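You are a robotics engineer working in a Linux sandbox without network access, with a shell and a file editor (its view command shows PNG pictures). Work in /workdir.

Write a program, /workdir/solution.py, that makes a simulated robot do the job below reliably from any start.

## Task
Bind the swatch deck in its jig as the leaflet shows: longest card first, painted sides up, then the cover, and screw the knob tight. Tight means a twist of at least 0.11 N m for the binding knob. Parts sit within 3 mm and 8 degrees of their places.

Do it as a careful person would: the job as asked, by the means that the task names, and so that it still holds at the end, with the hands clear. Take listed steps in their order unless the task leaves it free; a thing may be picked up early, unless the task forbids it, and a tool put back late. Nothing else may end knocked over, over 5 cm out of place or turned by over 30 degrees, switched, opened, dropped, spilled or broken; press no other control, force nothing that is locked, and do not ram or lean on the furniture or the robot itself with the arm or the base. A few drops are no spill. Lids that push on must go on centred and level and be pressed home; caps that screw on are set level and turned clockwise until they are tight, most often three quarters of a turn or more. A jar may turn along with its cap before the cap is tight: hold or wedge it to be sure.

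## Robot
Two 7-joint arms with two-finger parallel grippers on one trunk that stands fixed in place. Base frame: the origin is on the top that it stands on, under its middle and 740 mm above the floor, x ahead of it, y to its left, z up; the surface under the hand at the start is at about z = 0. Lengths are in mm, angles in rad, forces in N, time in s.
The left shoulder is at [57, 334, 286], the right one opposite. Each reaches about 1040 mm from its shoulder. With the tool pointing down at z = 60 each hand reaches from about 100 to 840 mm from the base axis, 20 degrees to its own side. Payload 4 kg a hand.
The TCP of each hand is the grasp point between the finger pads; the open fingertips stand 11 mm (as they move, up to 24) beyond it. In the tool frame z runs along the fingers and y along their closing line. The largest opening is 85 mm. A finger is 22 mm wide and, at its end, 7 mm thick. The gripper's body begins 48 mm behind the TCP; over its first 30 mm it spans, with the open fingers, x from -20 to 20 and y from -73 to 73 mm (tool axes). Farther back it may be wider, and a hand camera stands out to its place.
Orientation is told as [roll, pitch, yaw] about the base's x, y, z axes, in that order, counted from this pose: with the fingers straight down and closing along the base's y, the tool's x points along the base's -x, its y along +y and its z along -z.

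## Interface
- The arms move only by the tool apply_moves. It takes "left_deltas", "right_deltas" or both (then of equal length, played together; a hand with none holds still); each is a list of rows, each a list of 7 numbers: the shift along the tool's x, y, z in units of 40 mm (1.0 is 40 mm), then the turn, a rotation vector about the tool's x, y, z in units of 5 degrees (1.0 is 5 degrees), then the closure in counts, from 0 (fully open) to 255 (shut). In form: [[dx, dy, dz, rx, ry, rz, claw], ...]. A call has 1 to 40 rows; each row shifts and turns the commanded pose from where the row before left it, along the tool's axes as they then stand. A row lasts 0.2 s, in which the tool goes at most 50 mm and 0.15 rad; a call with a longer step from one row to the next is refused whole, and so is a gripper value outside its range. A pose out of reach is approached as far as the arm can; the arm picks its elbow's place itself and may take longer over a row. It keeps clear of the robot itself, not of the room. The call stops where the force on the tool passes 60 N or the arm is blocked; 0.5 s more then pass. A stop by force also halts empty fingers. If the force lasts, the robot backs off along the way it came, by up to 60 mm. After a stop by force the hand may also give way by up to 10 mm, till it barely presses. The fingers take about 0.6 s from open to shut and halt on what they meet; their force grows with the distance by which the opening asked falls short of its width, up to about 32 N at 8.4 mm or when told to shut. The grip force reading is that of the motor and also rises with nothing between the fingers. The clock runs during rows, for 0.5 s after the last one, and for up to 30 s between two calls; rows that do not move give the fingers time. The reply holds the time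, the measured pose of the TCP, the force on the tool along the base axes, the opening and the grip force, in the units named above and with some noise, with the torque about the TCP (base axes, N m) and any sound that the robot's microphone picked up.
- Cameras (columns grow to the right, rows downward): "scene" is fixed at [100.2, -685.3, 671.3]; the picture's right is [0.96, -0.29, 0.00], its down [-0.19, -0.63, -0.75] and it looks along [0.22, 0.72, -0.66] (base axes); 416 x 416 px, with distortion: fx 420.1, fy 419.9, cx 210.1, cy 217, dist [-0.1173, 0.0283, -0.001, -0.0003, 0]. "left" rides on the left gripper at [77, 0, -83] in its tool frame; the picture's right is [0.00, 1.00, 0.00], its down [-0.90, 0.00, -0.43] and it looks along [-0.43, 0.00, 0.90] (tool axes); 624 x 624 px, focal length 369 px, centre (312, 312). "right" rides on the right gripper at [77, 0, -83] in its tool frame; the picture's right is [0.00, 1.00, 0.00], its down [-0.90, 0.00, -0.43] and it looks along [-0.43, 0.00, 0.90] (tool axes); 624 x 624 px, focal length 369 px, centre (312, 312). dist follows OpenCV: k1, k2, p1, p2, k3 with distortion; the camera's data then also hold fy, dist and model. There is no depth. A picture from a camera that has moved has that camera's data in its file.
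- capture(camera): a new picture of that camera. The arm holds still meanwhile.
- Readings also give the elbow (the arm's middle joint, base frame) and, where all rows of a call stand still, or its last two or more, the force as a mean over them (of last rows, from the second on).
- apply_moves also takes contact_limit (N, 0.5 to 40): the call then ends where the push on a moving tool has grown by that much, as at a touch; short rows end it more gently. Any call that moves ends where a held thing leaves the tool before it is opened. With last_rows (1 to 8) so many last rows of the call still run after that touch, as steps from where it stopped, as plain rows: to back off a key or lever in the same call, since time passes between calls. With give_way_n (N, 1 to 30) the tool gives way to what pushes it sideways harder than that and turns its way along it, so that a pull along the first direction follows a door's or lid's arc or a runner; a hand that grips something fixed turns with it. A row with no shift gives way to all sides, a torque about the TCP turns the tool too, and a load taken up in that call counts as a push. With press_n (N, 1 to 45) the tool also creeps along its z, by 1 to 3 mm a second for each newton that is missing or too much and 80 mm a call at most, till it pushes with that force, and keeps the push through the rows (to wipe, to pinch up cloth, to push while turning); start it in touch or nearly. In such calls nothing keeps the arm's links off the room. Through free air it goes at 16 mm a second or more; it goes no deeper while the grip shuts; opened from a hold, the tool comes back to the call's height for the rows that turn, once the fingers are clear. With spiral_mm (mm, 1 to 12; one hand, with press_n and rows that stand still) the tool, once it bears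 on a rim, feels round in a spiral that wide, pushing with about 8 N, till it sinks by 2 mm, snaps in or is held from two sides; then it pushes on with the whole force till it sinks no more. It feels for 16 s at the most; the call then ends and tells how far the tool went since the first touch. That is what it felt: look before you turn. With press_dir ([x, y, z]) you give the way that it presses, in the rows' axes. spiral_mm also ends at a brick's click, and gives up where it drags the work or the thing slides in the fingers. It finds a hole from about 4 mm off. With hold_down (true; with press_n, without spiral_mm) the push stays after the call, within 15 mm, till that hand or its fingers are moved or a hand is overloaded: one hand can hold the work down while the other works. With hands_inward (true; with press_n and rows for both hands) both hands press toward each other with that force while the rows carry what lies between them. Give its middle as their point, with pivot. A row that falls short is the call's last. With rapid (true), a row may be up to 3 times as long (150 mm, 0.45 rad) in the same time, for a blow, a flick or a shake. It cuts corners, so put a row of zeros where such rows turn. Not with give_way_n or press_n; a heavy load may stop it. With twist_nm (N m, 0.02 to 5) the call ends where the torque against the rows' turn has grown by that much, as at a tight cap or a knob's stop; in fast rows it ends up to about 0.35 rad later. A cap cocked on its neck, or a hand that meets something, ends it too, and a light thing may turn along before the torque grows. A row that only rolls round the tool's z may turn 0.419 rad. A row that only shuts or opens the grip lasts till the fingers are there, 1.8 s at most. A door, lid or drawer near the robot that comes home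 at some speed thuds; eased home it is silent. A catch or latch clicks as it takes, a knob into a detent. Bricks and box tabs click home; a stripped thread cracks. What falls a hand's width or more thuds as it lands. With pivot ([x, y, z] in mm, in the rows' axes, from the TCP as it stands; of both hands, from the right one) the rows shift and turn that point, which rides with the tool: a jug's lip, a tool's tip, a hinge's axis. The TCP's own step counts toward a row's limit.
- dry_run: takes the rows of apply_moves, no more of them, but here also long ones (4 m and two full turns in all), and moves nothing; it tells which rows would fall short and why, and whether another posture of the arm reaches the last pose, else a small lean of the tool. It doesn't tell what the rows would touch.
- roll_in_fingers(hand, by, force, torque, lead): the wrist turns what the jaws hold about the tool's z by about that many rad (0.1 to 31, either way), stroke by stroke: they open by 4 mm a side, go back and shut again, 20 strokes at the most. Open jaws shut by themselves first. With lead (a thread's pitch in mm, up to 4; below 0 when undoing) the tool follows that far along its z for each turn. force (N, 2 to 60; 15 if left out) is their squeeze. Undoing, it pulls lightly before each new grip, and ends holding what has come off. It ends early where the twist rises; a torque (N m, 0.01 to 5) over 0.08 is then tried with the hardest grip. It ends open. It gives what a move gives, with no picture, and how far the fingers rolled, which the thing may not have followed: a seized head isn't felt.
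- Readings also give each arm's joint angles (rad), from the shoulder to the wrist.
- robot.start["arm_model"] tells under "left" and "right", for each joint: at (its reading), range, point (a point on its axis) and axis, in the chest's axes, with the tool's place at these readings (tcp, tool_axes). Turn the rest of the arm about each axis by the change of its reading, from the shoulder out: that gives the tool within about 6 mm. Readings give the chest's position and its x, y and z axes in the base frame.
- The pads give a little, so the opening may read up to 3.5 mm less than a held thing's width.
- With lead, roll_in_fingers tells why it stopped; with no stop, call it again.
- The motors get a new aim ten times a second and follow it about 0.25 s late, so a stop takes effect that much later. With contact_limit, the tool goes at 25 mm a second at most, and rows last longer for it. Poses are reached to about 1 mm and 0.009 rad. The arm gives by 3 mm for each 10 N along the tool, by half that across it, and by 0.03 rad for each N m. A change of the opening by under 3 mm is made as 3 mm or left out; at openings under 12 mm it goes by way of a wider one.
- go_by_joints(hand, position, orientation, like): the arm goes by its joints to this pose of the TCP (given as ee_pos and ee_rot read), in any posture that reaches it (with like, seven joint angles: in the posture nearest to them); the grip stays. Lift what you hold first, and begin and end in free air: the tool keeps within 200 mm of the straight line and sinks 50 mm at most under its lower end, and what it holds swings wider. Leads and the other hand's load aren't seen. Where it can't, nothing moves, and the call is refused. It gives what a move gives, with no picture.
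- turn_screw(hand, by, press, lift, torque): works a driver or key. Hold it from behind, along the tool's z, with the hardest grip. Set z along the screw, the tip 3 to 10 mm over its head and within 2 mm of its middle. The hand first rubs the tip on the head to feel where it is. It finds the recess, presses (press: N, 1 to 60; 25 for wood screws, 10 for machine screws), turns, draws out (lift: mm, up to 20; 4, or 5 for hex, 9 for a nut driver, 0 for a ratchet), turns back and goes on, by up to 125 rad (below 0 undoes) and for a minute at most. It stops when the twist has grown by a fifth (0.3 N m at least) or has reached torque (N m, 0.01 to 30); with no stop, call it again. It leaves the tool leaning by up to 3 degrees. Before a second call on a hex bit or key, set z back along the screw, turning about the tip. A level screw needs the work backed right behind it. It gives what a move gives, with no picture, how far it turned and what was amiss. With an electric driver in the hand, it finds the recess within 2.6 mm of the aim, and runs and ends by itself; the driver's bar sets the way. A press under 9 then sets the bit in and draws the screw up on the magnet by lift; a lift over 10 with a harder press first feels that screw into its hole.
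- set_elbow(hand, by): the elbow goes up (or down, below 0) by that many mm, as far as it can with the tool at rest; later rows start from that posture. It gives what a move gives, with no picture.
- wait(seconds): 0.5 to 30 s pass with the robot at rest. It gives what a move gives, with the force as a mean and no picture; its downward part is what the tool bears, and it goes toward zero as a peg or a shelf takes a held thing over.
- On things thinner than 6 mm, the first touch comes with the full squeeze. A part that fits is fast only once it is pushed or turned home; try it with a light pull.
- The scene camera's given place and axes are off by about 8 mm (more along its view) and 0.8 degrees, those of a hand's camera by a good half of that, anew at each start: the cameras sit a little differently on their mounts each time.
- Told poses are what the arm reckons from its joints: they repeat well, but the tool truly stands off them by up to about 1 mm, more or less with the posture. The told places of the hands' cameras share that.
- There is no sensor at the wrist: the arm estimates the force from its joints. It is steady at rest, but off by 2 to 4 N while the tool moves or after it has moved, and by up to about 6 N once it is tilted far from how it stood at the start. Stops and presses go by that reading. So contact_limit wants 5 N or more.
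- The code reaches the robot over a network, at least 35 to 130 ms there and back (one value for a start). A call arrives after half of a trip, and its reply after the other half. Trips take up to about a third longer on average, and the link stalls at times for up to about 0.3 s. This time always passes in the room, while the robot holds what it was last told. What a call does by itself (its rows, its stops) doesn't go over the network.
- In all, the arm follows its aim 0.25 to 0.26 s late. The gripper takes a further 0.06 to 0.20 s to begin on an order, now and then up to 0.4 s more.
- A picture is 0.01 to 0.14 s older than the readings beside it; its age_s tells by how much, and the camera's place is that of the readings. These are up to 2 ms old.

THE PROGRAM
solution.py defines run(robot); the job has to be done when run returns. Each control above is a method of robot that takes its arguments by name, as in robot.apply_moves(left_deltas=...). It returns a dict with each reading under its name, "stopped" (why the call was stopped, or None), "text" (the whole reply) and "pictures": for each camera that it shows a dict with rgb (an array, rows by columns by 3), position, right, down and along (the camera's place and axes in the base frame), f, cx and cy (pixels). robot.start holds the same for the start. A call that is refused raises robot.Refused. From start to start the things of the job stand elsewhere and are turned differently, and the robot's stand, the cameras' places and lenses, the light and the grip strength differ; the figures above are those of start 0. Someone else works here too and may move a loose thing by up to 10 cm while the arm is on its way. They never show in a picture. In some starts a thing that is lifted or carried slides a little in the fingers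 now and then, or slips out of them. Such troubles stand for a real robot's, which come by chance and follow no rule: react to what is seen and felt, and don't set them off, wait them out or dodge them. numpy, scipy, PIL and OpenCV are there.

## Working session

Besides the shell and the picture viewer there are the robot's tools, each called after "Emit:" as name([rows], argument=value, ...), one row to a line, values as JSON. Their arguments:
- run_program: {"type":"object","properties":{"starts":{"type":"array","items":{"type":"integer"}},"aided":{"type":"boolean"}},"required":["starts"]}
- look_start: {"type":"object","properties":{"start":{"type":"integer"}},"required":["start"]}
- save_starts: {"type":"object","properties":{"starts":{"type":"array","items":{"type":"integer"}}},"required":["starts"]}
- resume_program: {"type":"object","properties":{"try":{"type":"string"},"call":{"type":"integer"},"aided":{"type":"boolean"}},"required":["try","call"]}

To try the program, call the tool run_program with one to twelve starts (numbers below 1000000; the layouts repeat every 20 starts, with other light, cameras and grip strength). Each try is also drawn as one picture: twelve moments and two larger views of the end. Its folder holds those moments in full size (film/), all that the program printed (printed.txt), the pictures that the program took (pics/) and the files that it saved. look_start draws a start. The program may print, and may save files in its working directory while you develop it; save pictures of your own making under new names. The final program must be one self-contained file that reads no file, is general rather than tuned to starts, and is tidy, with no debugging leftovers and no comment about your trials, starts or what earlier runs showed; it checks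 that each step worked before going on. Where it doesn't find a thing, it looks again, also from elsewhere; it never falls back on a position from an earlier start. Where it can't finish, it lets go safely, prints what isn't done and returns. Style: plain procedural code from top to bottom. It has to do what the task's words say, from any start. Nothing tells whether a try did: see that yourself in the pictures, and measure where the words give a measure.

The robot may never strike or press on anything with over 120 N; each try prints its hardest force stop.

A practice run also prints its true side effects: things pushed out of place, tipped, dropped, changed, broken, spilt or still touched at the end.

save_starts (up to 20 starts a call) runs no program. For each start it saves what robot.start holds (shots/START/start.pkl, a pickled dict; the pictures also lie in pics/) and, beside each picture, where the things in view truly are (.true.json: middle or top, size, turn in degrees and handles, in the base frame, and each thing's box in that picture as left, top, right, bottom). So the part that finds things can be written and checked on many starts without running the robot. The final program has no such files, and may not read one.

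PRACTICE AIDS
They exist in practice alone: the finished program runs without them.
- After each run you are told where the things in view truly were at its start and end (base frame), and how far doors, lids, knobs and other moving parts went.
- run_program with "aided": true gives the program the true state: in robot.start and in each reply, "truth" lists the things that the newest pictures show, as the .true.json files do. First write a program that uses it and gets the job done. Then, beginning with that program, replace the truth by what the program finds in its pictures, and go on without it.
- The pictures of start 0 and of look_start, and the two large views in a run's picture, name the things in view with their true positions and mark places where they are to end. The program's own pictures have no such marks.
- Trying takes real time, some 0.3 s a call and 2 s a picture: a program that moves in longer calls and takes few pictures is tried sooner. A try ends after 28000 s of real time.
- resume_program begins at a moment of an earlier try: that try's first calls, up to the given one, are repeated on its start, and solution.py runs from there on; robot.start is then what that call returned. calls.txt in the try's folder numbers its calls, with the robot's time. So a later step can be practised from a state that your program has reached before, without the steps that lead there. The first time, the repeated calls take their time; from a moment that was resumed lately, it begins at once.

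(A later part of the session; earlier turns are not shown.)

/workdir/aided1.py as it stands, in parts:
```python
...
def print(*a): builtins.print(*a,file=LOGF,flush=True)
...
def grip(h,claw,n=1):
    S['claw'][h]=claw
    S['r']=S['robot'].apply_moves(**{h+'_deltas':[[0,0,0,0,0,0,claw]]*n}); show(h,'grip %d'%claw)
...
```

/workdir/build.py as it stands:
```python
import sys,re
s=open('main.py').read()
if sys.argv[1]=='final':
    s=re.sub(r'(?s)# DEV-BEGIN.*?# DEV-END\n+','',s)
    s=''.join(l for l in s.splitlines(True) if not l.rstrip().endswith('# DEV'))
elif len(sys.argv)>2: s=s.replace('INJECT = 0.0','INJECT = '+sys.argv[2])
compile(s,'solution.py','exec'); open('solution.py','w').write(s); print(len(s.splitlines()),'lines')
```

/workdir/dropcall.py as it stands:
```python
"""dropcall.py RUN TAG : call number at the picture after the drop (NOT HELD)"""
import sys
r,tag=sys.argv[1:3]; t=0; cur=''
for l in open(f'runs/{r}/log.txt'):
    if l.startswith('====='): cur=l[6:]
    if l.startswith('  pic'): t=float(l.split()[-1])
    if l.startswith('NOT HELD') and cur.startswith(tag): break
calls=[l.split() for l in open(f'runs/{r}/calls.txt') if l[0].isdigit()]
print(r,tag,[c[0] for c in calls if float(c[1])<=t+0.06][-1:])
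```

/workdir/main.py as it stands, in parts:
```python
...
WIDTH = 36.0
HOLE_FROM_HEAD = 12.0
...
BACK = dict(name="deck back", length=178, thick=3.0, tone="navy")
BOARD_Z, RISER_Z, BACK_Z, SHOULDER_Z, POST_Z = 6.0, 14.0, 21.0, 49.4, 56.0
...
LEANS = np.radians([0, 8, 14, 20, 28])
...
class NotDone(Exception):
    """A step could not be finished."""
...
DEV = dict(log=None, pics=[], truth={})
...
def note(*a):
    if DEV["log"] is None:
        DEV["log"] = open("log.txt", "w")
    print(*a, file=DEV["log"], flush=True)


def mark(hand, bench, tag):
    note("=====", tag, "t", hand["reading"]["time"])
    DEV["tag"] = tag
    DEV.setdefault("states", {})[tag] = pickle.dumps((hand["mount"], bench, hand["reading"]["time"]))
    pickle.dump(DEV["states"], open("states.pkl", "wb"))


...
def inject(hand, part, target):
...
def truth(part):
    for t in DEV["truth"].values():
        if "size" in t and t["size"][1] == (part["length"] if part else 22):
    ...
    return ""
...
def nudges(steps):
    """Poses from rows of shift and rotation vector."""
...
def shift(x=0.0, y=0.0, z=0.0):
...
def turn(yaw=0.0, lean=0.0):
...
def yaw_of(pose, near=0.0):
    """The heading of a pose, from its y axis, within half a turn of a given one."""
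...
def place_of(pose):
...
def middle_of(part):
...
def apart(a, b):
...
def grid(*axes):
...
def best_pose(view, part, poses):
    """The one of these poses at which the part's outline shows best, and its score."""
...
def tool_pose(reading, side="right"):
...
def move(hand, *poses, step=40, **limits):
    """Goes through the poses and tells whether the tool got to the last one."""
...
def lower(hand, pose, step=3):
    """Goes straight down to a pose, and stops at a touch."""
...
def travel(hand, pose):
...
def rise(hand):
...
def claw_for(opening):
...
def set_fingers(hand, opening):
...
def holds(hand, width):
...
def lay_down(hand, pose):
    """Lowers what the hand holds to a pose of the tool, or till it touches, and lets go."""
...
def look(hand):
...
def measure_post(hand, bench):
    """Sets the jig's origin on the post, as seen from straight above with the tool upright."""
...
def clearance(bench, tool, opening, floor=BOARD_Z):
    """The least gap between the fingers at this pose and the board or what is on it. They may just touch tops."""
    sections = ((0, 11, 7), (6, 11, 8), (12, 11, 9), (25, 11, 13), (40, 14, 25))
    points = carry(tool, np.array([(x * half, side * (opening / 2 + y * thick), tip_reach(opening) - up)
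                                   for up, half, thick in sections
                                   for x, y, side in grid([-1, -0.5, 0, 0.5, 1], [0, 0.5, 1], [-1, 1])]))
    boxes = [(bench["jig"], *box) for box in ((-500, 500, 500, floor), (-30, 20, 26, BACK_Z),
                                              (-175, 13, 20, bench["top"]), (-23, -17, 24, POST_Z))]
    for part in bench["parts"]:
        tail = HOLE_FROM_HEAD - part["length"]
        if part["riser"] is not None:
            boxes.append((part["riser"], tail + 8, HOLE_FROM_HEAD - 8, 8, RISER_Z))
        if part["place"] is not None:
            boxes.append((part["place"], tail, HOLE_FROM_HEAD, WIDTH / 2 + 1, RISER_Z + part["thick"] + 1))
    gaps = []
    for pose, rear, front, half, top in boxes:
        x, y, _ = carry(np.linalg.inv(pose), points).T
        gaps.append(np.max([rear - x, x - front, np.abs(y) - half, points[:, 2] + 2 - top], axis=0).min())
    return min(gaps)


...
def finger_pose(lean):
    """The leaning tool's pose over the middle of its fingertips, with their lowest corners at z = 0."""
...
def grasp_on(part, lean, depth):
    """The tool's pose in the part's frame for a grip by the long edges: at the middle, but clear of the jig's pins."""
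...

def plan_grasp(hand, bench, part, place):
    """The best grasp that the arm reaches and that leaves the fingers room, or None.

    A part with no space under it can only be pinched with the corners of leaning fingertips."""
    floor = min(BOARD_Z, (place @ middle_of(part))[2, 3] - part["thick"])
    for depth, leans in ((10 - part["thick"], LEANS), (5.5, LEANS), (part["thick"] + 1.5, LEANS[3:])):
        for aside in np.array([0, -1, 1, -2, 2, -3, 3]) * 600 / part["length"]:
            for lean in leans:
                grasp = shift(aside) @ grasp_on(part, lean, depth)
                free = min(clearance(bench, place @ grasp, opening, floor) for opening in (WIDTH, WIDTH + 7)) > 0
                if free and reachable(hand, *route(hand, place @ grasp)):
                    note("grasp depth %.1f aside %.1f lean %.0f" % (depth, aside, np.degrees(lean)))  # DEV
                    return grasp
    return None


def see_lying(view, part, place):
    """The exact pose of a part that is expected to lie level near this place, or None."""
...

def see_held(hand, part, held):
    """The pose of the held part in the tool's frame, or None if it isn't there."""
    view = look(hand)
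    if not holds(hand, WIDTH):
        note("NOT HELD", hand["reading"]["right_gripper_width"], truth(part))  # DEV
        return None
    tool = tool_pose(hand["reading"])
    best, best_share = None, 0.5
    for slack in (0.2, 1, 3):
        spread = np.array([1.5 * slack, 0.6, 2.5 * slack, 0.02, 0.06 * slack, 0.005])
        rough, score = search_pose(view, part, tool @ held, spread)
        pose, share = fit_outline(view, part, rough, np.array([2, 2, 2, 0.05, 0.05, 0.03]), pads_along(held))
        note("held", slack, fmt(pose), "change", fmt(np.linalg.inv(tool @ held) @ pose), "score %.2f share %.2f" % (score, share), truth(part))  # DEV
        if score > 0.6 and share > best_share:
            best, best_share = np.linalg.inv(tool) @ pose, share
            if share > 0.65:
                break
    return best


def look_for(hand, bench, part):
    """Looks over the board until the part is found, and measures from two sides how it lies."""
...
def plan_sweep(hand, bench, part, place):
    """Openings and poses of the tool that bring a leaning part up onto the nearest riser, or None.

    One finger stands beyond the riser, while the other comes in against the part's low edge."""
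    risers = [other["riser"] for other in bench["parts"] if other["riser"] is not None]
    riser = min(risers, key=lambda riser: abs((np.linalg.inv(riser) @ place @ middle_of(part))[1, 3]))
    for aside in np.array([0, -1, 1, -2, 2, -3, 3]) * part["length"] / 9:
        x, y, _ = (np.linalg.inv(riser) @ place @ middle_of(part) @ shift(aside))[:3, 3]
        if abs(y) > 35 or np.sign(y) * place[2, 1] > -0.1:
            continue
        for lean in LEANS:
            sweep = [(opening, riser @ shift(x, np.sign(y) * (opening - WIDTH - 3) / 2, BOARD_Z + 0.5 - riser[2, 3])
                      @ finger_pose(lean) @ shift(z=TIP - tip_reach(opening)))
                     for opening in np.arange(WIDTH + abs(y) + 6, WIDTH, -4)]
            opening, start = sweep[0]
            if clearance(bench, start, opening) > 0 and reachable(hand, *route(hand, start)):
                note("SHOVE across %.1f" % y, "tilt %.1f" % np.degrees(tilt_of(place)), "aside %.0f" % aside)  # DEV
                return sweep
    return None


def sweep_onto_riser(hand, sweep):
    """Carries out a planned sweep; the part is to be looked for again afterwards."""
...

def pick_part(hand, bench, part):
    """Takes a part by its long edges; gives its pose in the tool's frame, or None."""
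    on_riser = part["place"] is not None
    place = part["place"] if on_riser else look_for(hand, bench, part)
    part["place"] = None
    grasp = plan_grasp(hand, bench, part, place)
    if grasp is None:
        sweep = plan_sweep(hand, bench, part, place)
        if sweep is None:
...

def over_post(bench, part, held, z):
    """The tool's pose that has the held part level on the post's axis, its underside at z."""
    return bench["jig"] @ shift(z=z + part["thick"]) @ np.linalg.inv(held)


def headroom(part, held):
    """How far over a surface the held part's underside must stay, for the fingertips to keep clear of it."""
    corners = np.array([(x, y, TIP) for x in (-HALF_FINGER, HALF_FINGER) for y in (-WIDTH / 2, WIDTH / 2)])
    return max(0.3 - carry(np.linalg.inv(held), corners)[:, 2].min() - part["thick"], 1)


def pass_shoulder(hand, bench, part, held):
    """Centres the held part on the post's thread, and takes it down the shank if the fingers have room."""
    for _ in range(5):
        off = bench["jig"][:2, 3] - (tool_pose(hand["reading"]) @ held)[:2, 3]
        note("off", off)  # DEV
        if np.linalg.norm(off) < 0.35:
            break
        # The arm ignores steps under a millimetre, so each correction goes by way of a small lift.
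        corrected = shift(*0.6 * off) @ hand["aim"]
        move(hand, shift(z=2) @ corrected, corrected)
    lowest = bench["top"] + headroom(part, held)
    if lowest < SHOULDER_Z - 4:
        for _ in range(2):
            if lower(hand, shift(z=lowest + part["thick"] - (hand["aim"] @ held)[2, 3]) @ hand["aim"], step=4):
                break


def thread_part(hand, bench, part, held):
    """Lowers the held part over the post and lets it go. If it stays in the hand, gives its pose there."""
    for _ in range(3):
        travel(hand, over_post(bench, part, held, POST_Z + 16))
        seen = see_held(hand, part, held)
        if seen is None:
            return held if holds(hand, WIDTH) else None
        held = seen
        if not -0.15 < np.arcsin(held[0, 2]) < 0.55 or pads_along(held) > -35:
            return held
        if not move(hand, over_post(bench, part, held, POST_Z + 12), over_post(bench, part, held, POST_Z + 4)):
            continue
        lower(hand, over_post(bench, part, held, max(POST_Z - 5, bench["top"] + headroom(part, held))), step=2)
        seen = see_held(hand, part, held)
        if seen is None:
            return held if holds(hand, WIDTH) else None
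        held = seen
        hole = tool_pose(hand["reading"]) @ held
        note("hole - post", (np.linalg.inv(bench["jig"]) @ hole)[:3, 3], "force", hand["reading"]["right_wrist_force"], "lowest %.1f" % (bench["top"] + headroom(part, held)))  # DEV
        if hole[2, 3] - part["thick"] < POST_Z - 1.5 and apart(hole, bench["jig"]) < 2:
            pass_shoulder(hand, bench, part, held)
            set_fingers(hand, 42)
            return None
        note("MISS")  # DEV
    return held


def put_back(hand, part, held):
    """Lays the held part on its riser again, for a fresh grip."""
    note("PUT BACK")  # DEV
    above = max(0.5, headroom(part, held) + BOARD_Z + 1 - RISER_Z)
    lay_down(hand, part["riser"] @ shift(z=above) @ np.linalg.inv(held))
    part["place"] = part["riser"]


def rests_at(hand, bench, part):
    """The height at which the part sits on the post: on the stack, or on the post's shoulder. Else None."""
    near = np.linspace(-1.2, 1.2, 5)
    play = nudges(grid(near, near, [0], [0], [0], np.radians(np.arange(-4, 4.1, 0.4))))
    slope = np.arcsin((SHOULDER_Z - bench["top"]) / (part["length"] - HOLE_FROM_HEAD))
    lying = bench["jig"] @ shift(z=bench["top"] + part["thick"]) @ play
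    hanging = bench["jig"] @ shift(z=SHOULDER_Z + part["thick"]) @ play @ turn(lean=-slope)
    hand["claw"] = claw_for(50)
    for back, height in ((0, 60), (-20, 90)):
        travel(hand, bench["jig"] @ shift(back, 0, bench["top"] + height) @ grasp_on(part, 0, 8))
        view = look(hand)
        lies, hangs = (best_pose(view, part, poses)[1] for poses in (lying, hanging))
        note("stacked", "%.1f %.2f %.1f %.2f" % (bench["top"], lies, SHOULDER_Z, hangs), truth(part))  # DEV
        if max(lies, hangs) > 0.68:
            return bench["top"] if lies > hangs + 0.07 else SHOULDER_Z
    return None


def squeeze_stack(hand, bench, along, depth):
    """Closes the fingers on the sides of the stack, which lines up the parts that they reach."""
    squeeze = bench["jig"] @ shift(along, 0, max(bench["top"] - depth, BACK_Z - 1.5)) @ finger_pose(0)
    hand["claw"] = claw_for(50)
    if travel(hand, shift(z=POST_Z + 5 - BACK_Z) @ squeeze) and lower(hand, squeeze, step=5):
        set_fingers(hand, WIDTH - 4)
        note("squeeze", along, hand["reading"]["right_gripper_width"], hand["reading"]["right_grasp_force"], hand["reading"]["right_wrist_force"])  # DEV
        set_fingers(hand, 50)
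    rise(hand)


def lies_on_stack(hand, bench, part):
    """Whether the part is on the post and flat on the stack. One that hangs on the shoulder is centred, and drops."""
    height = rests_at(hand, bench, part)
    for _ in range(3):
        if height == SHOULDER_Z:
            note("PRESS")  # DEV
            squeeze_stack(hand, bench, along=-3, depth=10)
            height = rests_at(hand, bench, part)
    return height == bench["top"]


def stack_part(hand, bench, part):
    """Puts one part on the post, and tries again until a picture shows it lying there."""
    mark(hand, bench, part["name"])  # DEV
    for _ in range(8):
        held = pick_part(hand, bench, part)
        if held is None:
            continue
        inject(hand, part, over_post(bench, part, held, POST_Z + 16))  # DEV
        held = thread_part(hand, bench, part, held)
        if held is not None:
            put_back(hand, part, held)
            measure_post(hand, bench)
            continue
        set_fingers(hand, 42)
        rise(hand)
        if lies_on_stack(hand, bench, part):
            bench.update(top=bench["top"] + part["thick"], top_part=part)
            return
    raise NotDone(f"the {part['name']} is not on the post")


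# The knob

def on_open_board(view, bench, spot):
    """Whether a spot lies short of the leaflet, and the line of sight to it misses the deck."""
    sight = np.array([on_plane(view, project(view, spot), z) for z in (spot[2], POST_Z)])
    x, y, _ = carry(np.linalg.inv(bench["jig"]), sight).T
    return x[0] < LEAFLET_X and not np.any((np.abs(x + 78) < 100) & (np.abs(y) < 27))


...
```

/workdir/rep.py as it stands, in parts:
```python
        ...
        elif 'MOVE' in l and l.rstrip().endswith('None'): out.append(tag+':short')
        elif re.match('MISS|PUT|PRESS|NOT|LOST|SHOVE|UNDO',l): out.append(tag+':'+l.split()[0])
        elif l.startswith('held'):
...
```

```bash
cd /workdir && python3 - <<'E'
s=open('main.py').read()
def rep(a,b,n=1):
    global s
    assert s.count(a)==n,(a,s.count(a))
    s=s.replace(a,b)
def between(a,b,new):
    global s
    i=s.index(a); j=s.index(b,i)
    s=s[:i]+new+s[j:]
rep('''boxes.append((part["place"], tail, HOLE_FROM_HEAD, WIDTH / 2 + 1, RISER_Z + part["thick"] + 1))''',
    '''boxes.append((part["place"], tail - 1, HOLE_FROM_HEAD + 1, WIDTH / 2 + 1, RISER_Z + part["thick"] + 1))''')
rep('''def plan_grasp(hand, bench, part, place):
    """The best grasp that the arm reaches and that leaves the fingers room, or None.
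''','''def plan_grasp(hand, bench, part, place, asides):
    """The best grasp, shifted along the part by one of `asides`, that the arm reaches with room for the fingers.
''')
rep('''        for aside in np.array([0, -1, 1, -2, 2, -3, 3]) * 600 / part["length"]:
            for lean in leans:''','''        for aside in asides:
            for lean in leans:''')
between('def pick_part(','def over_post(','''def grip_part(hand, place, grasp):
    """Comes down on a part, grips it and lifts it; gives its pose in the tool's frame, or None."""
    hand["claw"] = claw_for(WIDTH + 7)
    if not move(hand, shift(z=50) @ place @ grasp, shift(z=18) @ place @ grasp):
        return None
    lower(hand, place @ grasp, step=4)
    held = np.linalg.inv(tool_pose(hand["reading"])) @ place
    if held[2, 3] < np.linalg.inv(grasp)[2, 3] + 3.5:
        set_fingers(hand, 0)
        note("grip", hand["reading"]["right_gripper_width"], hand["reading"]["right_grasp_force"], "short by %.1f" % (held[2, 3] - np.linalg.inv(grasp)[2, 3]))  # DEV
        if holds(hand, WIDTH):
            hand["gripped_at"] = hand["aim"]
            rise(hand)
            return held
        move(hand, shift(z=5) @ hand["aim"])
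    rise(hand)
    return None


def put_back(hand, part, held):
    """Lays the held part on its riser again, for a fresh grip. It goes high, since a far end may droop."""
    note("PUT BACK")  # DEV
    above = max(0.5, headroom(part, held) + BOARD_Z + 1 - RISER_Z)
    pose = part["riser"] @ shift(z=above) @ np.linalg.inv(held)
    move(hand, shift(z=50) @ hand["aim"])
    travel(hand, shift(z=120) @ pose)
    lay_down(hand, pose)
    part["place"] = part["riser"]


def bring_to_riser(hand, bench, part, place):
    """Gets a part with no room at its middle onto a riser: by a sweep, or by a grip wherever there is room."""
    sweep = plan_sweep(hand, bench, part, place)
    if sweep is not None:
        sweep_onto_riser(hand, sweep)
        return
    asides = np.arange(3, part["length"] - 2, 3) + HOLE_FROM_HEAD - part["length"] - grasp_on(part, 0, 0)[0, 3]
    grasp = plan_grasp(hand, bench, part, place, sorted(asides, key=abs))
    if grasp is None:
        raise NotDone(f"the {part['name']} lies where the fingers cannot get hold of it")
    note("RELAY")  # DEV
    hand["claw"] = claw_for(50)
    travel(hand, shift(z=60) @ place @ grasp)
    held = grip_part(hand, place, grasp)
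    if held is not None:
        put_back(hand, part, held)


def pick_part(hand, bench, part, place):
    """Takes a part by its long edges near the middle; gives its pose in the tool's frame, or None."""
    on_riser = part["place"] is not None
    part["place"] = None
    grasp = plan_grasp(hand, bench, part, place, np.array([0, -1, 1, -2, 2, -3, 3]) * 600 / part["length"])
    if grasp is None:
        bring_to_riser(hand, bench, part, place)
        return None
    hand["claw"] = claw_for(50)
    travel(hand, shift(z=60) @ place @ grasp)
    if on_riser:
        place = see_lying(look(hand), part, place)
    return None if place is None else grip_part(hand, place, grasp)


''')
# headroom goes before its first use
i=s.index('def headroom('); j=s.index('def pass_shoulder(')
head=s[i:j]; s=s[:i]+s[j:]
rep('def see_held(',head+'def see_held(')
i=s.index('def put_back(',s.index('def thread_part(')); j=s.index('def rests_at(')
s=s[:i]+s[j:]
between('def rests_at(','def squeeze_stack(','''def see_on_post(hand, bench, part):
    """How much better the part shows lying on the stack than hanging on the post's shoulder; None if as neither."""
    play = nudges(grid(np.linspace(-2.4, 2.4, 9), np.linspace(-1.2, 1.2, 5), [0], [0], [0],
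                       np.radians(np.arange(-4, 4.1, 0.4))))
    slope = np.arcsin((SHOULDER_Z - bench["top"]) / (part["length"] - HOLE_FROM_HEAD))
    lying = bench["jig"] @ shift(z=bench["top"] + part["thick"]) @ play
    hanging = bench["jig"] @ shift(z=SHOULDER_Z + part["thick"]) @ play @ turn(lean=-slope)
    hand["claw"] = claw_for(50)
    for back, height in ((0, 60), (-20, 90)):
        travel(hand, bench["jig"] @ shift(back, 0, bench["top"] + height) @ grasp_on(part, 0, 8))
        view = look(hand)
        lies, hangs = (best_pose(view, part, poses)[1] for poses in (lying, hanging))
        note("stacked", "%.1f %.2f %.1f %.2f" % (bench["top"], lies, SHOULDER_Z, hangs), truth(part))  # DEV
        if max(lies, hangs) > 0.68:
            return lies - hangs
    return None


''')
between('def lies_on_stack(','# The knob','''def lies_on_stack(hand, bench, part):
    """Whether the part is on the post and flat on the stack. One that may hang on the shoulder is centred, to drop."""
    for least in (0.1, 0.02, 0.02):
        margin = see_on_post(hand, bench, part)
        if margin is None or margin > least:
            return margin is not None
        note("PRESS")  # DEV
        squeeze_stack(hand, bench, along=-3, depth=10)
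    return False


def is_stacked(bench, part, place):
    """Whether a part at this place is on the post, in line with the stack and down on it."""
    off = np.linalg.inv(bench["jig"] @ shift(z=bench["top"] + part["thick"])) @ place
    return apart(place, bench["jig"]) < 2.5 and abs(off[2, 3]) < 2.5 and abs(yaw_of(off)) < 0.1


def stack_part(hand, bench, part):
    """Puts one part on the post, and tries again until a picture shows it lying there."""
    mark(hand, bench, part["name"])  # DEV
    for _ in range(8):
        place = part["place"] if part["place"] is not None else look_for(hand, bench, part)
        if is_stacked(bench, part, place):
            return
        held = pick_part(hand, bench, part, place)
        if held is None:
            continue
        inject(hand, part, over_post(bench, part, held, POST_Z + 16))  # DEV
        held = thread_part(hand, bench, part, held)
        if held is not None:
            put_back(hand, part, held)
            measure_post(hand, bench)
            continue
        set_fingers(hand, 42)
        rise(hand)
        if lies_on_stack(hand, bench, part):
            return
    raise NotDone(f"the {part['name']} is not on the post")


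''')
rep('''        stack_part(hand, bench, part)
        left_to_do''','''        stack_part(hand, bench, part)
        bench.update(top=bench["top"] + part["thick"], top_part=part)
        left_to_do''')
open('main.py','w').write(s)
E
sed -i 's/MISS|PUT|PRESS|NOT|LOST|SHOVE|UNDO/MISS|PUT|PRESS|NOT|LOST|SHOVE|UNDO|RELAY/' rep.py
python3 build.py final && awk 'length > 120 {print FILENAME": "FNR": "length}' solution.py
cat > snip.py <<'E'
hand["gripped_at"]=None
part=[p for p in bench["parts"] if p["name"]=="154 mm card"][0]
part["place"]=None
stack_part(hand,bench,part); bench.update(top=bench["top"] + part["thick"], top_part=part)
E
python3 mktest.py 047_start73 "154 mm card" snip.py; sed -n '/===== 90/,/===== 82/p' runs/041_start52/log.txt | cut -c1-170 | grep -v '^  pic'
```

```text
1026 lines
call ['72']
===== 90 mm card t 258.5
grasp depth 8.0 aside 0.0 lean 0
lying [301.06 109.69  15.96] rpy [-0.    0.83 -0.05] score 1.00 share 1.00 
grip 36.1 22.1 short by 0.0
held 0.2 [ 424.47 -105.2    73.69] rpy [ 1.46 -0.99 -0.05] change [-0.47  1.11 -0.32] rpy [ 1.46 -1.13  0.01] score 0.98 share 0.88 
held 0.2 [ 426.48 -105.85   52.57] rpy [ 0.2   0.25 -0.09] change [ 0.86  0.27 -0.63] rpy [-0.06  0.33 -0.07] score 0.99 share 0.87 
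hole - post [ 1.02  0.46 52.57] force [0.3, -0.1, -1.0] lowest 46.8
stacked {41.0: np.float32(0.3382082), 49.4: np.float32(0.97392356)} 
PRESS
squeeze -3 36.1 21.8 [2.1, -1.8, 0.3]
stacked {41.0: np.float32(0.35085526), 49.4: np.float32(0.9747658)} 
PRESS
squeeze -3 36.1 21.9 [1.3, 0.1, -0.1]
stacked {41.0: np.float32(0.3639264), 49.4: np.float32(0.96733755)} 
PRESS
squeeze -3 36.1 22.0 [1.0, -0.4, 1.5]
stacked {41.0: np.float32(0.34820417), 49.4: np.float32(0.957376)} 
PRESS
squeeze -3 36.1 21.5 [1.1, 0.0, -1.1]
LOST found [ 393.5  -102.62   40.  ] rpy [0. 0. 5.] -> [ 393.42 -105.69   45.39] rpy [-0.64 -4.94  0.2 ] share 0.94 
grasp depth 5.5 aside 0.0 lean 0
grip 36.1 21.8 short by -0.3
held 0.2 [ 425.77 -106.35   75.03] rpy [ 1.11 -0.66 -0.5 ] change [0.13 0.23 1.11] rpy [ 1.24 -0.76 -0.31] score 0.98 share 0.93 
held 0.2 [ 425.59 -105.61   52.61] rpy [-0.22 -0.05 -0.01] change [ 0.09  0.53 -0.  ] rpy [-0.06 -0.02  0.07] score 0.98 share 0.95 
hole - post [ 0.13  0.7  52.61] force [1.3, -1.5, 0.1] lowest 46.2
stacked {41.0: np.float32(0.97063196), 49.4: np.float32(0.42533502)} 
===== 82 mm card t 371.7
```

Emit:
resume_program(try="047_start73", call=104, aided=false)

```text
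start 73: the program ran to its end; ended at 195 s after 50 calls; force stops 0; side effects: none; picture: runs/050_start73/film.png
truly, at the start (base frame, mm): umber swatch card middle [354.0, 127.0, 15.0], turned -90.0 degrees; sienna swatch card middle [254.0, -107.0, 15.0], turned -90.0 degrees; sap swatch card middle [362.0, -239.0, 15.0], turned -90.0 degrees; leaf swatch card middle [366.0, 259.0, 15.0], turned -90.0 degrees; viridian swatch card middle [370.0, -41.0, 15.0], turned -90.0 degrees; cerulean swatch card middle [374.0, -173.0, 15.0], turned -90.0 degrees; ultramarine swatch card middle [234.0, 193.0, 15.0], turned -90.0 degrees; violet swatch card middle [382.0, 193.0, 15.0], turned -90.0 degrees; rose swatch card middle [226.0, -173.0, 15.0], turned -90.0 degrees; alizarin swatch card middle [222.0, -41.0, 15.0], turned -90.0 degrees; burnt orange swatch card middle [218.0, 259.0, 15.0], turned -90.0 degrees; gold swatch card middle [214.0, -239.0, 15.0], turned -90.0 degrees; lemon swatch card middle [402.0, -107.0, 15.0], turned -90.0 degrees; deck cover middle [207.0, 127.0, 16.0], turned -90.0 degrees; binding knob middle [445.0, 39.0, 15.0], turned -135.0 degrees; swatch leaflet middle [583.0, -32.0, 133.0], turned -90.0 degrees
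truly, at the end (base frame, mm): umber swatch card middle [302.0, 44.0, 23.0], turned -90.0 degrees; sienna swatch card middle [306.0, 43.0, 25.0], turned -90.0 degrees; sap swatch card middle [310.0, 43.0, 27.0], turned -90.0 degrees; leaf swatch card middle [366.0, 259.0, 15.0], turned -90.0 degrees; viridian swatch card middle [370.0, -40.0, 15.0], turned -90.0 degrees; cerulean swatch card middle [374.0, -173.0, 15.0], turned -90.0 degrees; ultramarine swatch card middle [234.0, 193.0, 15.0], turned -90.0 degrees; violet swatch card middle [382.0, 193.0, 15.0], turned -90.0 degrees; rose swatch card middle [226.0, -173.0, 15.0], turned -90.0 degrees; alizarin swatch card middle [222.0, -41.0, 15.0], turned -90.0 degrees; burnt orange swatch card middle [218.0, 259.0, 15.0], turned -90.0 degrees; gold swatch card middle [214.0, -239.0, 15.0], turned -90.0 degrees; lemon swatch card middle [402.0, -107.0, 15.0], turned -90.0 degrees; deck cover middle [207.0, 127.0, 16.0], turned -90.0 degrees; binding knob middle [445.0, 39.0, 15.0], turned -135.0 degrees; deck back middle [298.0, 43.0, 37.0], turned -90.0 degrees
```

```bash
cd /workdir && cp main.py main_v10.py; python3 dropcall.py 036_start48 146; python3 dropcall.py 036_start51 82; cat > snip.py <<'E'
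hand["gripped_at"]=None
part=[p for p in bench["parts"] if p["name"]==part["name"]][0]
part["place"]=None
rise(hand)
try: stack_part(hand,bench,part)
except NotDone as e: print(e)
E
python3 mktest.py 036_start48 "146 mm card" snip.py
```

```text
036_start48 146 ['103']
036_start51 82 ['413']
call ['88']
```

Emit:
resume_program(try="036_start48", call=103, aided=true)

```text
start 48: the program ran to its end; ended at 320 s after 97 calls; force stops 0; side effects: none; picture: runs/051_start48/film.png
truly, at the start (base frame, mm): umber swatch card middle [354.0, 27.0, 15.0], turned -90.0 degrees; sienna swatch card middle [254.0, -207.0, 15.0], turned -90.0 degrees; sap swatch card middle [362.0, -339.0, 15.0], turned -90.0 degrees; leaf swatch card middle [366.0, 159.0, 15.0], turned -90.0 degrees; viridian swatch card middle [370.0, -141.0, 15.0], turned -90.0 degrees; cerulean swatch card middle [374.0, -273.0, 15.0], turned -90.0 degrees; ultramarine swatch card middle [234.0, 93.0, 15.0], turned -90.0 degrees; violet swatch card middle [382.0, 93.0, 15.0], turned -90.0 degrees; rose swatch card middle [226.0, -273.0, 15.0], turned -90.0 degrees; alizarin swatch card middle [222.0, -141.0, 15.0], turned -90.0 degrees; burnt orange swatch card middle [218.0, 159.0, 15.0], turned -90.0 degrees; gold swatch card middle [214.0, -339.0, 15.0], turned -90.0 degrees; lemon swatch card middle [402.0, -207.0, 15.0], turned -90.0 degrees; deck cover middle [207.0, 27.0, 16.0], turned -90.0 degrees; binding knob middle [429.0, -57.0, 15.0], turned 90.0 degrees; swatch leaflet middle [573.0, -82.0, 133.0], turned -91.0 degrees
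truly, at the end (base frame, mm): umber swatch card middle [302.0, -57.0, 23.0], turned -89.0 degrees; sienna swatch card middle [306.0, -58.0, 25.0], turned -90.0 degrees; sap swatch card middle [310.0, -57.0, 27.0], turned -90.0 degrees; leaf swatch card middle [358.0, 103.0, 24.0], turned -90.0 degrees; viridian swatch card middle [370.0, -141.0, 15.0], turned -90.0 degrees; cerulean swatch card middle [374.0, -273.0, 15.0], turned -90.0 degrees; ultramarine swatch card middle [236.0, 107.0, 24.0], turned -97.0 degrees; violet swatch card middle [383.0, 101.0, 24.0], turned -90.0 degrees; rose swatch card middle [226.0, -273.0, 15.0], turned -90.0 degrees; alizarin swatch card middle [222.0, -141.0, 15.0], turned -90.0 degrees; burnt orange swatch card middle [218.0, 159.0, 15.0], turned -90.0 degrees; gold swatch card middle [214.0, -339.0, 15.0], turned -90.0 degrees; lemon swatch card middle [402.0, -207.0, 15.0], turned -90.0 degrees; deck cover middle [207.0, 27.0, 16.0], turned -90.0 degrees; binding knob middle [429.0, -57.0, 15.0], turned 90.0 degrees; yellow towel middle [309.0, -518.0, 1.0], its own corners [[443.0, -655.0, 2.0], [446.0, -395.0, 1.0], [183.0, -388.0, 1.0], [180.0, -648.0, 1.0]], 100% lying open
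the 146 mm card was not found
```

```bash
cd /workdir && cut -c1-230 runs/051_start48/log.txt | grep -v '^  pic'; python3 mktest.py 036_start51 "82 mm card" snip.py
```

```text
===== 146 mm card t 121.8
LOST found [355.49 114.5   12.  ] rpy [0. 0. 0.] -> [356.5  112.1   12.32] rpy [-17.21   0.01  -0.56] share 0.94 TRUE [356.0, 113.0, 13.0] yaw -90.0 tilt 20 z [6.0, 20.0]
SHOVE across 20.2 tilt 17.2 aside 0
swept 38.199673070645765 38.9 [-0.3, 0.8, 1.1]
LOST found [356.5  121.07  12.  ] rpy [0. 0. 0.] -> [357.62 120.35  11.66] rpy [-14.37   0.13  -0.27] share 0.96 TRUE [357.0, 121.0, 12.0] yaw -90.0 tilt 15 z [6.0, 18.0]
SHOVE across 28.6 tilt 14.4 aside -49
settle 1.8
swept 38.62899886365079 38.9 [-0.5, 0.5, -0.6]
LOST found [ 286.51 -229.74   12.  ] rpy [0. 0. 0.] -> [  25.31 -271.6    43.5 ] rpy [-3.47 -8.11 91.64] share 0.25 TRUE [358.0, 103.0, 24.0] yaw -90.0 tilt 79 z [6.0, 42.0]
LOST found [ 208.83 -148.39   12.  ] rpy [  0.   0. 115.] -> [274.71  67.76  45.76] rpy [  17.01  -24.61 -110.3 ] share 0.16 TRUE [358.0, 103.0, 24.0] yaw -90.0 tilt 79 z [6.0, 42.0]
LOST found [ 209.7  -395.63   12.  ] rpy [  0.   0. -65.] -> [ 277.11 -199.67  113.14] rpy [ -38.17   -6.64 -100.15] share 0.13 TRUE [358.0, 103.0, 24.0] yaw -90.0 tilt 79 z [6.0, 42.0]
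call ['398']
```

Emit:
resume_program(try="036_start51", call=413, aided=true)

```text
start 51: the program ran to its end; ended at 558 s after 14 calls; force stops 0; side effects: none; picture: runs/052_start51/film.png
truly, at the start (base frame, mm): umber swatch card middle [354.0, -23.0, 15.0], turned -90.0 degrees; sienna swatch card middle [254.0, -257.0, 15.0], turned -90.0 degrees; sap swatch card middle [362.0, -389.0, 15.0], turned -90.0 degrees; leaf swatch card middle [366.0, 109.0, 15.0], turned -90.0 degrees; viridian swatch card middle [370.0, -191.0, 15.0], turned -90.0 degrees; cerulean swatch card middle [374.0, -323.0, 15.0], turned -90.0 degrees; ultramarine swatch card middle [234.0, 43.0, 15.0], turned -90.0 degrees; violet swatch card middle [382.0, 43.0, 15.0], turned -90.0 degrees; rose swatch card middle [226.0, -323.0, 15.0], turned -90.0 degrees; alizarin swatch card middle [222.0, -191.0, 15.0], turned -90.0 degrees; burnt orange swatch card middle [218.0, 109.0, 15.0], turned -90.0 degrees; gold swatch card middle [214.0, -389.0, 15.0], turned -90.0 degrees; lemon swatch card middle [402.0, -257.0, 15.0], turned -90.0 degrees; deck cover middle [207.0, -23.0, 16.0], turned -90.0 degrees; binding knob middle [429.0, -107.0, 15.0], turned 90.0 degrees; swatch leaflet middle [570.0, -130.0, 133.0], turned -90.0 degrees
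truly, at the end (base frame, mm): umber swatch card middle [303.0, -108.0, 23.0], turned -89.0 degrees; sienna swatch card middle [307.0, -108.0, 25.0], turned -89.0 degrees; sap swatch card middle [310.0, -107.0, 27.0], turned -90.0 degrees; leaf swatch card middle [314.0, -107.0, 29.0], turned -90.0 degrees; viridian swatch card middle [318.0, -107.0, 31.0], turned -90.0 degrees; cerulean swatch card middle [323.0, -107.0, 32.0], turned -90.0 degrees; ultramarine swatch card middle [326.0, -107.0, 34.0], turned -90.0 degrees; violet swatch card middle [330.0, -107.0, 36.0], turned -90.0 degrees; rose swatch card middle [335.0, -106.0, 38.0], turned -90.0 degrees; alizarin swatch card middle [339.0, -106.0, 40.0], turned -91.0 degrees; burnt orange swatch card middle [343.0, -107.0, 42.0], turned -90.0 degrees; gold swatch card middle [330.0, -146.0, 14.0], turned -96.0 degrees; lemon swatch card middle [402.0, -257.0, 15.0], turned -90.0 degrees; deck cover middle [207.0, -23.0, 16.0], turned -90.0 degrees; binding knob middle [429.0, -107.0, 15.0], turned 90.0 degrees; deck back middle [298.0, -107.0, 37.0], turned -90.0 degrees
the 82 mm card lies where the fingers cannot get hold of it
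```

```bash
cd /workdir && cut -c1-230 runs/052_start51/log.txt | grep -v '^  pic'
```

```text
===== 82 mm card t 537.4
LOST found [ 329.54 -146.45   12.  ] rpy [ 0.  0. -5.] -> [ 329.85 -145.83   13.28] rpy [20.55  0.19 -6.21] share 0.92 TRUE [330.0, -146.0, 14.0] yaw -96.0 tilt 21 z [6.0, 21.0]
```

```bash
cd /workdir && python3 - <<'E'
s=open('main.py').read()
def rep(a,b,n=1):
    global s
    assert s.count(a)==n,(a,s.count(a))
    s=s.replace(a,b)
def between(a,b,new):
    global s
    i=s.index(a); j=s.index(b,i)
    s=s[:i]+new+s[j:]
between('def bring_to_riser(','def pick_part(','''def bring_to_riser(hand, bench, part, place):
    """Gets a part with no room at its middle onto a riser: by a grip wherever there is room, or else by a sweep."""
    asides = np.arange(3, part["length"] - 2, 3) + HOLE_FROM_HEAD - part["length"] - grasp_on(part, 0, 0)[0, 3]
    grasp = plan_grasp(hand, bench, part, place, sorted(asides, key=abs))
    if grasp is not None:
        note("RELAY")  # DEV
        hand["claw"] = claw_for(50)
        travel(hand, shift(z=60) @ place @ grasp)
        held = grip_part(hand, place, grasp)
        if held is not None:
            put_back(hand, part, held)
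        return
    sweep = plan_sweep(hand, bench, part, place)
    if sweep is None:
        raise NotDone(f"the {part['name']} lies where the fingers cannot get hold of it")
    sweep_onto_riser(hand, sweep)


''')
rep('''    """Openings and poses of the tool that bring a leaning part up onto the nearest riser, or None.
''','''    """Openings and poses of the tool that bring a leaning part up onto the nearest riser, if that is free, or None.
''')
rep('''    riser = min(risers, key=lambda riser: abs((np.linalg.inv(riser) @ place @ middle_of(part))[1, 3]))
''','''    riser = min(risers, key=lambda riser: abs((np.linalg.inv(riser) @ place @ middle_of(part))[1, 3]))
    for other in bench["parts"]:
        if other["place"] is not None:
            x, y, _ = (np.linalg.inv(place @ middle_of(part)) @ other["place"] @ middle_of(other))[:3, 3]
            if abs(x) < (part["length"] + other["length"]) / 2 and abs((np.linalg.inv(riser) @ other["place"])[1, 3]) < WIDTH:
                return None
''')
open('main.py','w').write(s)
E
python3 - <<'E'
import re
s=open('/workdir/main.py').read()
a=s.index('    for other in bench["parts"]:\n        if other["place"] is not None:\n            x, y, _ = (np.linalg.inv(place @ middle_of'); b=s.index('    for aside in np.array([0, -1, 1, -2, 2, -3, 3]) * part["length"] / 9')
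s=s[:a]+'''    for other in (other for other in bench["parts"] if other["place"] is not None):
        along = (np.linalg.inv(place @ middle_of(part)) @ other["place"] @ middle_of(other))[0, 3]
        across = (np.linalg.inv(riser) @ other["place"])[1, 3]
        if abs(along) < (part["length"] + other["length"]) / 2 and abs(across) < WIDTH:
            return None
'''+s[b:]
open('/workdir/main.py','w').write(s)
E
cd /workdir; python3 dropcall.py 036_start49 130; python3 mktest.py 036_start48 "146 mm card" snip.py
```

```text
036_start49 130 ['178']
call ['88']
```

Emit:
resume_program(try="036_start48", call=103, aided=true)

```text
start 48: the program ran to its end; ended at 141 s after 14 calls; force stops 0; side effects: none; picture: runs/053_start48/film.png
truly, at the start (base frame, mm): umber swatch card middle [354.0, 27.0, 15.0], turned -90.0 degrees; sienna swatch card middle [254.0, -207.0, 15.0], turned -90.0 degrees; sap swatch card middle [362.0, -339.0, 15.0], turned -90.0 degrees; leaf swatch card middle [366.0, 159.0, 15.0], turned -90.0 degrees; viridian swatch card middle [370.0, -141.0, 15.0], turned -90.0 degrees; cerulean swatch card middle [374.0, -273.0, 15.0], turned -90.0 degrees; ultramarine swatch card middle [234.0, 93.0, 15.0], turned -90.0 degrees; violet swatch card middle [382.0, 93.0, 15.0], turned -90.0 degrees; rose swatch card middle [226.0, -273.0, 15.0], turned -90.0 degrees; alizarin swatch card middle [222.0, -141.0, 15.0], turned -90.0 degrees; burnt orange swatch card middle [218.0, 159.0, 15.0], turned -90.0 degrees; gold swatch card middle [214.0, -339.0, 15.0], turned -90.0 degrees; lemon swatch card middle [402.0, -207.0, 15.0], turned -90.0 degrees; deck cover middle [207.0, 27.0, 16.0], turned -90.0 degrees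; binding knob middle [429.0, -57.0, 15.0], turned 90.0 degrees; swatch leaflet middle [573.0, -82.0, 133.0], turned -91.0 degrees
truly, at the end (base frame, mm): umber swatch card middle [302.0, -57.0, 23.0], turned -89.0 degrees; sienna swatch card middle [306.0, -57.0, 25.0], turned -90.0 degrees; sap swatch card middle [310.0, -57.0, 27.0], turned -90.0 degrees; leaf swatch card middle [356.0, 113.0, 13.0], turned -90.0 degrees; viridian swatch card middle [370.0, -141.0, 15.0], turned -90.0 degrees; cerulean swatch card middle [374.0, -273.0, 15.0], turned -90.0 degrees; ultramarine swatch card middle [234.0, 97.0, 17.0], turned -92.0 degrees; violet swatch card middle [382.0, 96.0, 17.0], turned -91.0 degrees; rose swatch card middle [226.0, -273.0, 15.0], turned -90.0 degrees; alizarin swatch card middle [222.0, -141.0, 15.0], turned -90.0 degrees; burnt orange swatch card middle [218.0, 159.0, 15.0], turned -90.0 degrees; gold swatch card middle [214.0, -339.0, 15.0], turned -90.0 degrees; lemon swatch card middle [402.0, -207.0, 15.0], turned -90.0 degrees; deck cover middle [207.0, 27.0, 16.0], turned -90.0 degrees; binding knob middle [429.0, -57.0, 15.0], turned 90.0 degrees; blue t-shirt middle [283.0, 325.0, 24.0], its own corners (two of the hem, then the upper outer ends) [[291.0, 295.0, 1.0], [303.0, 317.0, 1.0], [260.0, 374.0, 1.0], [364.0, 309.0, 7.0]], the middle of its top edge [223.0, 324.0, 10.0], 23% lying open
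the 146 mm card lies where the fingers cannot get hold of it
```

```bash
cd /workdir && cut -c1-200 runs/053_start48/log.txt | grep -v '^  pic'; python3 mktest.py 036_start49 "130 mm card" snip.py
```

```text
===== 146 mm card t 121.8
LOST found [355.49 114.5   12.  ] rpy [0. 0. 0.] -> [356.49 112.14  12.26] rpy [-18.1   0.1  -0.6] share 0.94 TRUE [356.0, 113.0, 13.0] yaw -90.0 tilt 20 z [6.0, 20.0]
call ['165']
```

```bash
cd /workdir && cat > snip2.py <<'E'
hand["gripped_at"]=None
part=[p for p in bench["parts"] if p["name"]==part["name"]][0]
part["place"]=None
rise(hand)
place=look_for(hand,bench,part)
middle=place@middle_of(part)
level=place_of(middle)@turn(yaw_of(place))
grasp=None
for aside in sorted(np.arange(3, part["length"] - 2, 3)-part["length"]/2,key=abs):
    for lean in LEANS[3:]:
        tool=shift(z=BOARD_Z-0.5-level[2,3])@level@shift(aside)@finger_pose(lean)
        c=min(clearance(bench,tool,o) for o in (WIDTH,WIDTH+7))
        if c>0 and grasp is None: grasp=np.linalg.inv(place)@tool; print(aside,lean,c)
hand["claw"]=claw_for(WIDTH+7)
travel(hand,shift(z=18)@place@grasp); lower(hand,place@grasp,step=4); print(hand["aim"][:3,3]-(place@grasp)[:3,3]); held=np.linalg.inv(tool_pose(hand["reading"]))@place; set_fingers(hand,0)
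print(hand["reading"]["right_gripper_width"],hand["reading"]["right_grasp_force"])
look(hand); print(truth(part)); rise(hand); look(hand); print(truth(part),hand["reading"]["right_gripper_width"])
if holds(hand,WIDTH):
    put_back(hand,part,held); look(hand); print(truth(part))
E
python3 mktest.py 036_start48 "146 mm card" snip2.py
```

```text
call ['88']
```

Emit:
resume_program(try="036_start48", call=103, aided=true)

```text
start 48: the program ran to its end; ended at 165 s after 22 calls; force stops 0; side effects: swatch leaf is still touched; picture: runs/054_start48/film.png
truly, at the start (base frame, mm): umber swatch card middle [354.0, 27.0, 15.0], turned -90.0 degrees; sienna swatch card middle [254.0, -207.0, 15.0], turned -90.0 degrees; sap swatch card middle [362.0, -339.0, 15.0], turned -90.0 degrees; leaf swatch card middle [366.0, 159.0, 15.0], turned -90.0 degrees; viridian swatch card middle [370.0, -141.0, 15.0], turned -90.0 degrees; cerulean swatch card middle [374.0, -273.0, 15.0], turned -90.0 degrees; ultramarine swatch card middle [234.0, 93.0, 15.0], turned -90.0 degrees; violet swatch card middle [382.0, 93.0, 15.0], turned -90.0 degrees; rose swatch card middle [226.0, -273.0, 15.0], turned -90.0 degrees; alizarin swatch card middle [222.0, -141.0, 15.0], turned -90.0 degrees; burnt orange swatch card middle [218.0, 159.0, 15.0], turned -90.0 degrees; gold swatch card middle [214.0, -339.0, 15.0], turned -90.0 degrees; lemon swatch card middle [402.0, -207.0, 15.0], turned -90.0 degrees; deck cover middle [207.0, 27.0, 16.0], turned -90.0 degrees; binding knob middle [429.0, -57.0, 15.0], turned 90.0 degrees; swatch leaflet middle [573.0, -82.0, 133.0], turned -91.0 degrees
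truly, at the end (base frame, mm): umber swatch card middle [302.0, -57.0, 23.0], turned -89.0 degrees; sienna swatch card middle [306.0, -58.0, 25.0], turned -90.0 degrees; sap swatch card middle [310.0, -57.0, 27.0], turned -90.0 degrees; leaf swatch card middle [356.0, 113.0, 79.0], turned -14.0 degrees; viridian swatch card middle [370.0, -141.0, 15.0], turned -90.0 degrees; cerulean swatch card middle [374.0, -273.0, 15.0], turned -90.0 degrees; ultramarine swatch card middle [234.0, 97.0, 15.0], turned -95.0 degrees; violet swatch card middle [383.0, 92.0, 15.0], turned -91.0 degrees; rose swatch card middle [226.0, -273.0, 15.0], turned -90.0 degrees; alizarin swatch card middle [222.0, -141.0, 15.0], turned -90.0 degrees; burnt orange swatch card middle [218.0, 159.0, 15.0], turned -90.0 degrees; gold swatch card middle [214.0, -339.0, 15.0], turned -90.0 degrees; lemon swatch card middle [402.0, -207.0, 15.0], turned -90.0 degrees; deck cover middle [207.0, 27.0, 16.0], turned -90.0 degrees; binding knob middle [429.0, -57.0, 15.0], turned 90.0 degrees; deck back middle [298.0, -57.0, 37.0], turned -90.0 degrees
-46.0 0.3490658503988659 0.6396879295546682
[ 0.17 -0.04 -0.06]
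1.9 15.9
TRUE [357.0, 119.0, 24.0] yaw -93.0 tilt 88 z [6.0, 42.0]
TRUE [356.0, 113.0, 79.0] yaw -13.0 tilt 90 z [60.0, 97.0] 1.9
```

```bash
cd /workdir; python3 mktest.py 036_start49 "130 mm card" snip.py
```

```text
call ['165']
```

Emit:
resume_program(try="036_start49", call=178, aided=true)

```text
start 49: the program ran to its end; ended at 329 s after 63 calls; force stops 0; side effects: none; picture: runs/055_start49/film.png
truly, at the start (base frame, mm): umber swatch card middle [354.0, 27.0, 15.0], turned -90.0 degrees; sienna swatch card middle [254.0, -207.0, 15.0], turned -90.0 degrees; sap swatch card middle [362.0, -339.0, 15.0], turned -90.0 degrees; leaf swatch card middle [366.0, 159.0, 15.0], turned -90.0 degrees; viridian swatch card middle [370.0, -141.0, 15.0], turned -90.0 degrees; cerulean swatch card middle [374.0, -273.0, 15.0], turned -90.0 degrees; ultramarine swatch card middle [234.0, 93.0, 15.0], turned -90.0 degrees; violet swatch card middle [382.0, 93.0, 15.0], turned -90.0 degrees; rose swatch card middle [226.0, -273.0, 15.0], turned -90.0 degrees; alizarin swatch card middle [222.0, -141.0, 15.0], turned -90.0 degrees; burnt orange swatch card middle [218.0, 159.0, 15.0], turned -90.0 degrees; gold swatch card middle [214.0, -339.0, 15.0], turned -90.0 degrees; lemon swatch card middle [402.0, -207.0, 15.0], turned -90.0 degrees; deck cover middle [207.0, 27.0, 16.0], turned -90.0 degrees; binding knob middle [433.0, -21.0, 15.0], turned 104.0 degrees; swatch leaflet middle [574.0, -54.0, 133.0], turned -90.0 degrees
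truly, at the end (base frame, mm): umber swatch card middle [301.0, -57.0, 23.0], turned -90.0 degrees; sienna swatch card middle [306.0, -58.0, 25.0], turned -90.0 degrees; sap swatch card middle [310.0, -58.0, 27.0], turned -90.0 degrees; leaf swatch card middle [314.0, -56.0, 29.0], turned -90.0 degrees; viridian swatch card middle [318.0, -56.0, 31.0], turned -91.0 degrees; cerulean swatch card middle [322.0, -57.0, 33.0], turned -90.0 degrees; ultramarine swatch card middle [234.0, 93.0, 15.0], turned -90.0 degrees; violet swatch card middle [382.0, 93.0, 15.0], turned -90.0 degrees; rose swatch card middle [226.0, -273.0, 15.0], turned -90.0 degrees; alizarin swatch card middle [222.0, -141.0, 15.0], turned -90.0 degrees; burnt orange swatch card middle [218.0, 159.0, 15.0], turned -90.0 degrees; gold swatch card middle [214.0, -339.0, 15.0], turned -90.0 degrees; lemon swatch card middle [402.0, -207.0, 15.0], turned -90.0 degrees; deck cover middle [207.0, 27.0, 16.0], turned -90.0 degrees; binding knob middle [433.0, -21.0, 15.0], turned 104.0 degrees; deck back middle [298.0, -57.0, 37.0], turned -90.0 degrees
```

```bash
cd /workdir && cut -c1-200 runs/055_start49/log.txt | grep -v '^  pic'
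```

```text
===== 130 mm card t 219.8
LOST found [ 369.64 -250.22   12.  ] rpy [0. 0. 0.] -> [ 370.15 -250.95   11.97] rpy [-13.46   0.02   0.24] share 0.95 TRUE [369.0, -250.0, 12.0] yaw -90.0 tilt 14 z [6.0, 17.0]
SHOVE across 22.4 tilt 13.5 aside -29
settle 2.8
swept 36.41083781521675 36.4 [3.4, 1.1, 2.4]
settle 2.5
LOST found [ 369.53 -266.55   12.  ] rpy [0. 0. 0.] -> [ 370.12 -265.51   15.26] rpy [-0.21 -0.24  0.19] share 0.97 TRUE [369.0, -265.0, 15.0] yaw -90.0 tilt 0 z [14.0, 16.0]
grasp depth 8.0 aside 0.0 lean 0
grip 36.1 21.6 short by -0.3
held 0.2 [375.54 -58.79  72.97] rpy [-0.6   0.32  0.05] change [-0.15 -0.92 -0.5 ] rpy [-0.62  0.44 -0.02] score 1.00 share 0.99 TRUE [322.0, -58.0, 72.0] yaw -90.0 tilt 1 z [71.0, 74.0]
held 0.2 [376.38 -57.49  52.99] rpy [-0.35  0.08  0.07] change [-0.14  0.31  0.06] rpy [-0.09  0.04  0.02] score 1.00 share 0.96 TRUE [323.0, -57.0, 52.0] yaw -90.0 tilt 0 z [51.0, 53.0]
hole - post [ 0.46  0.05 52.99] force [0.6, -1.0, 1.1] lowest 37.9
off [-0.46 -0.05]
off [ 0.14 -0.15]
stacked 31.0 0.99 49.4 0.41 TRUE [322.0, -57.0, 33.0] yaw -90.0 tilt 0 z [32.0, 34.0]
```

```bash
cd /workdir && cp main.py main_v11.py; python3 build.py final && awk 'length > 120 {print FILENAME": "FNR": "length}' solution.py; python3 build.py dev
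```

```text
1031 lines
1122 lines
```

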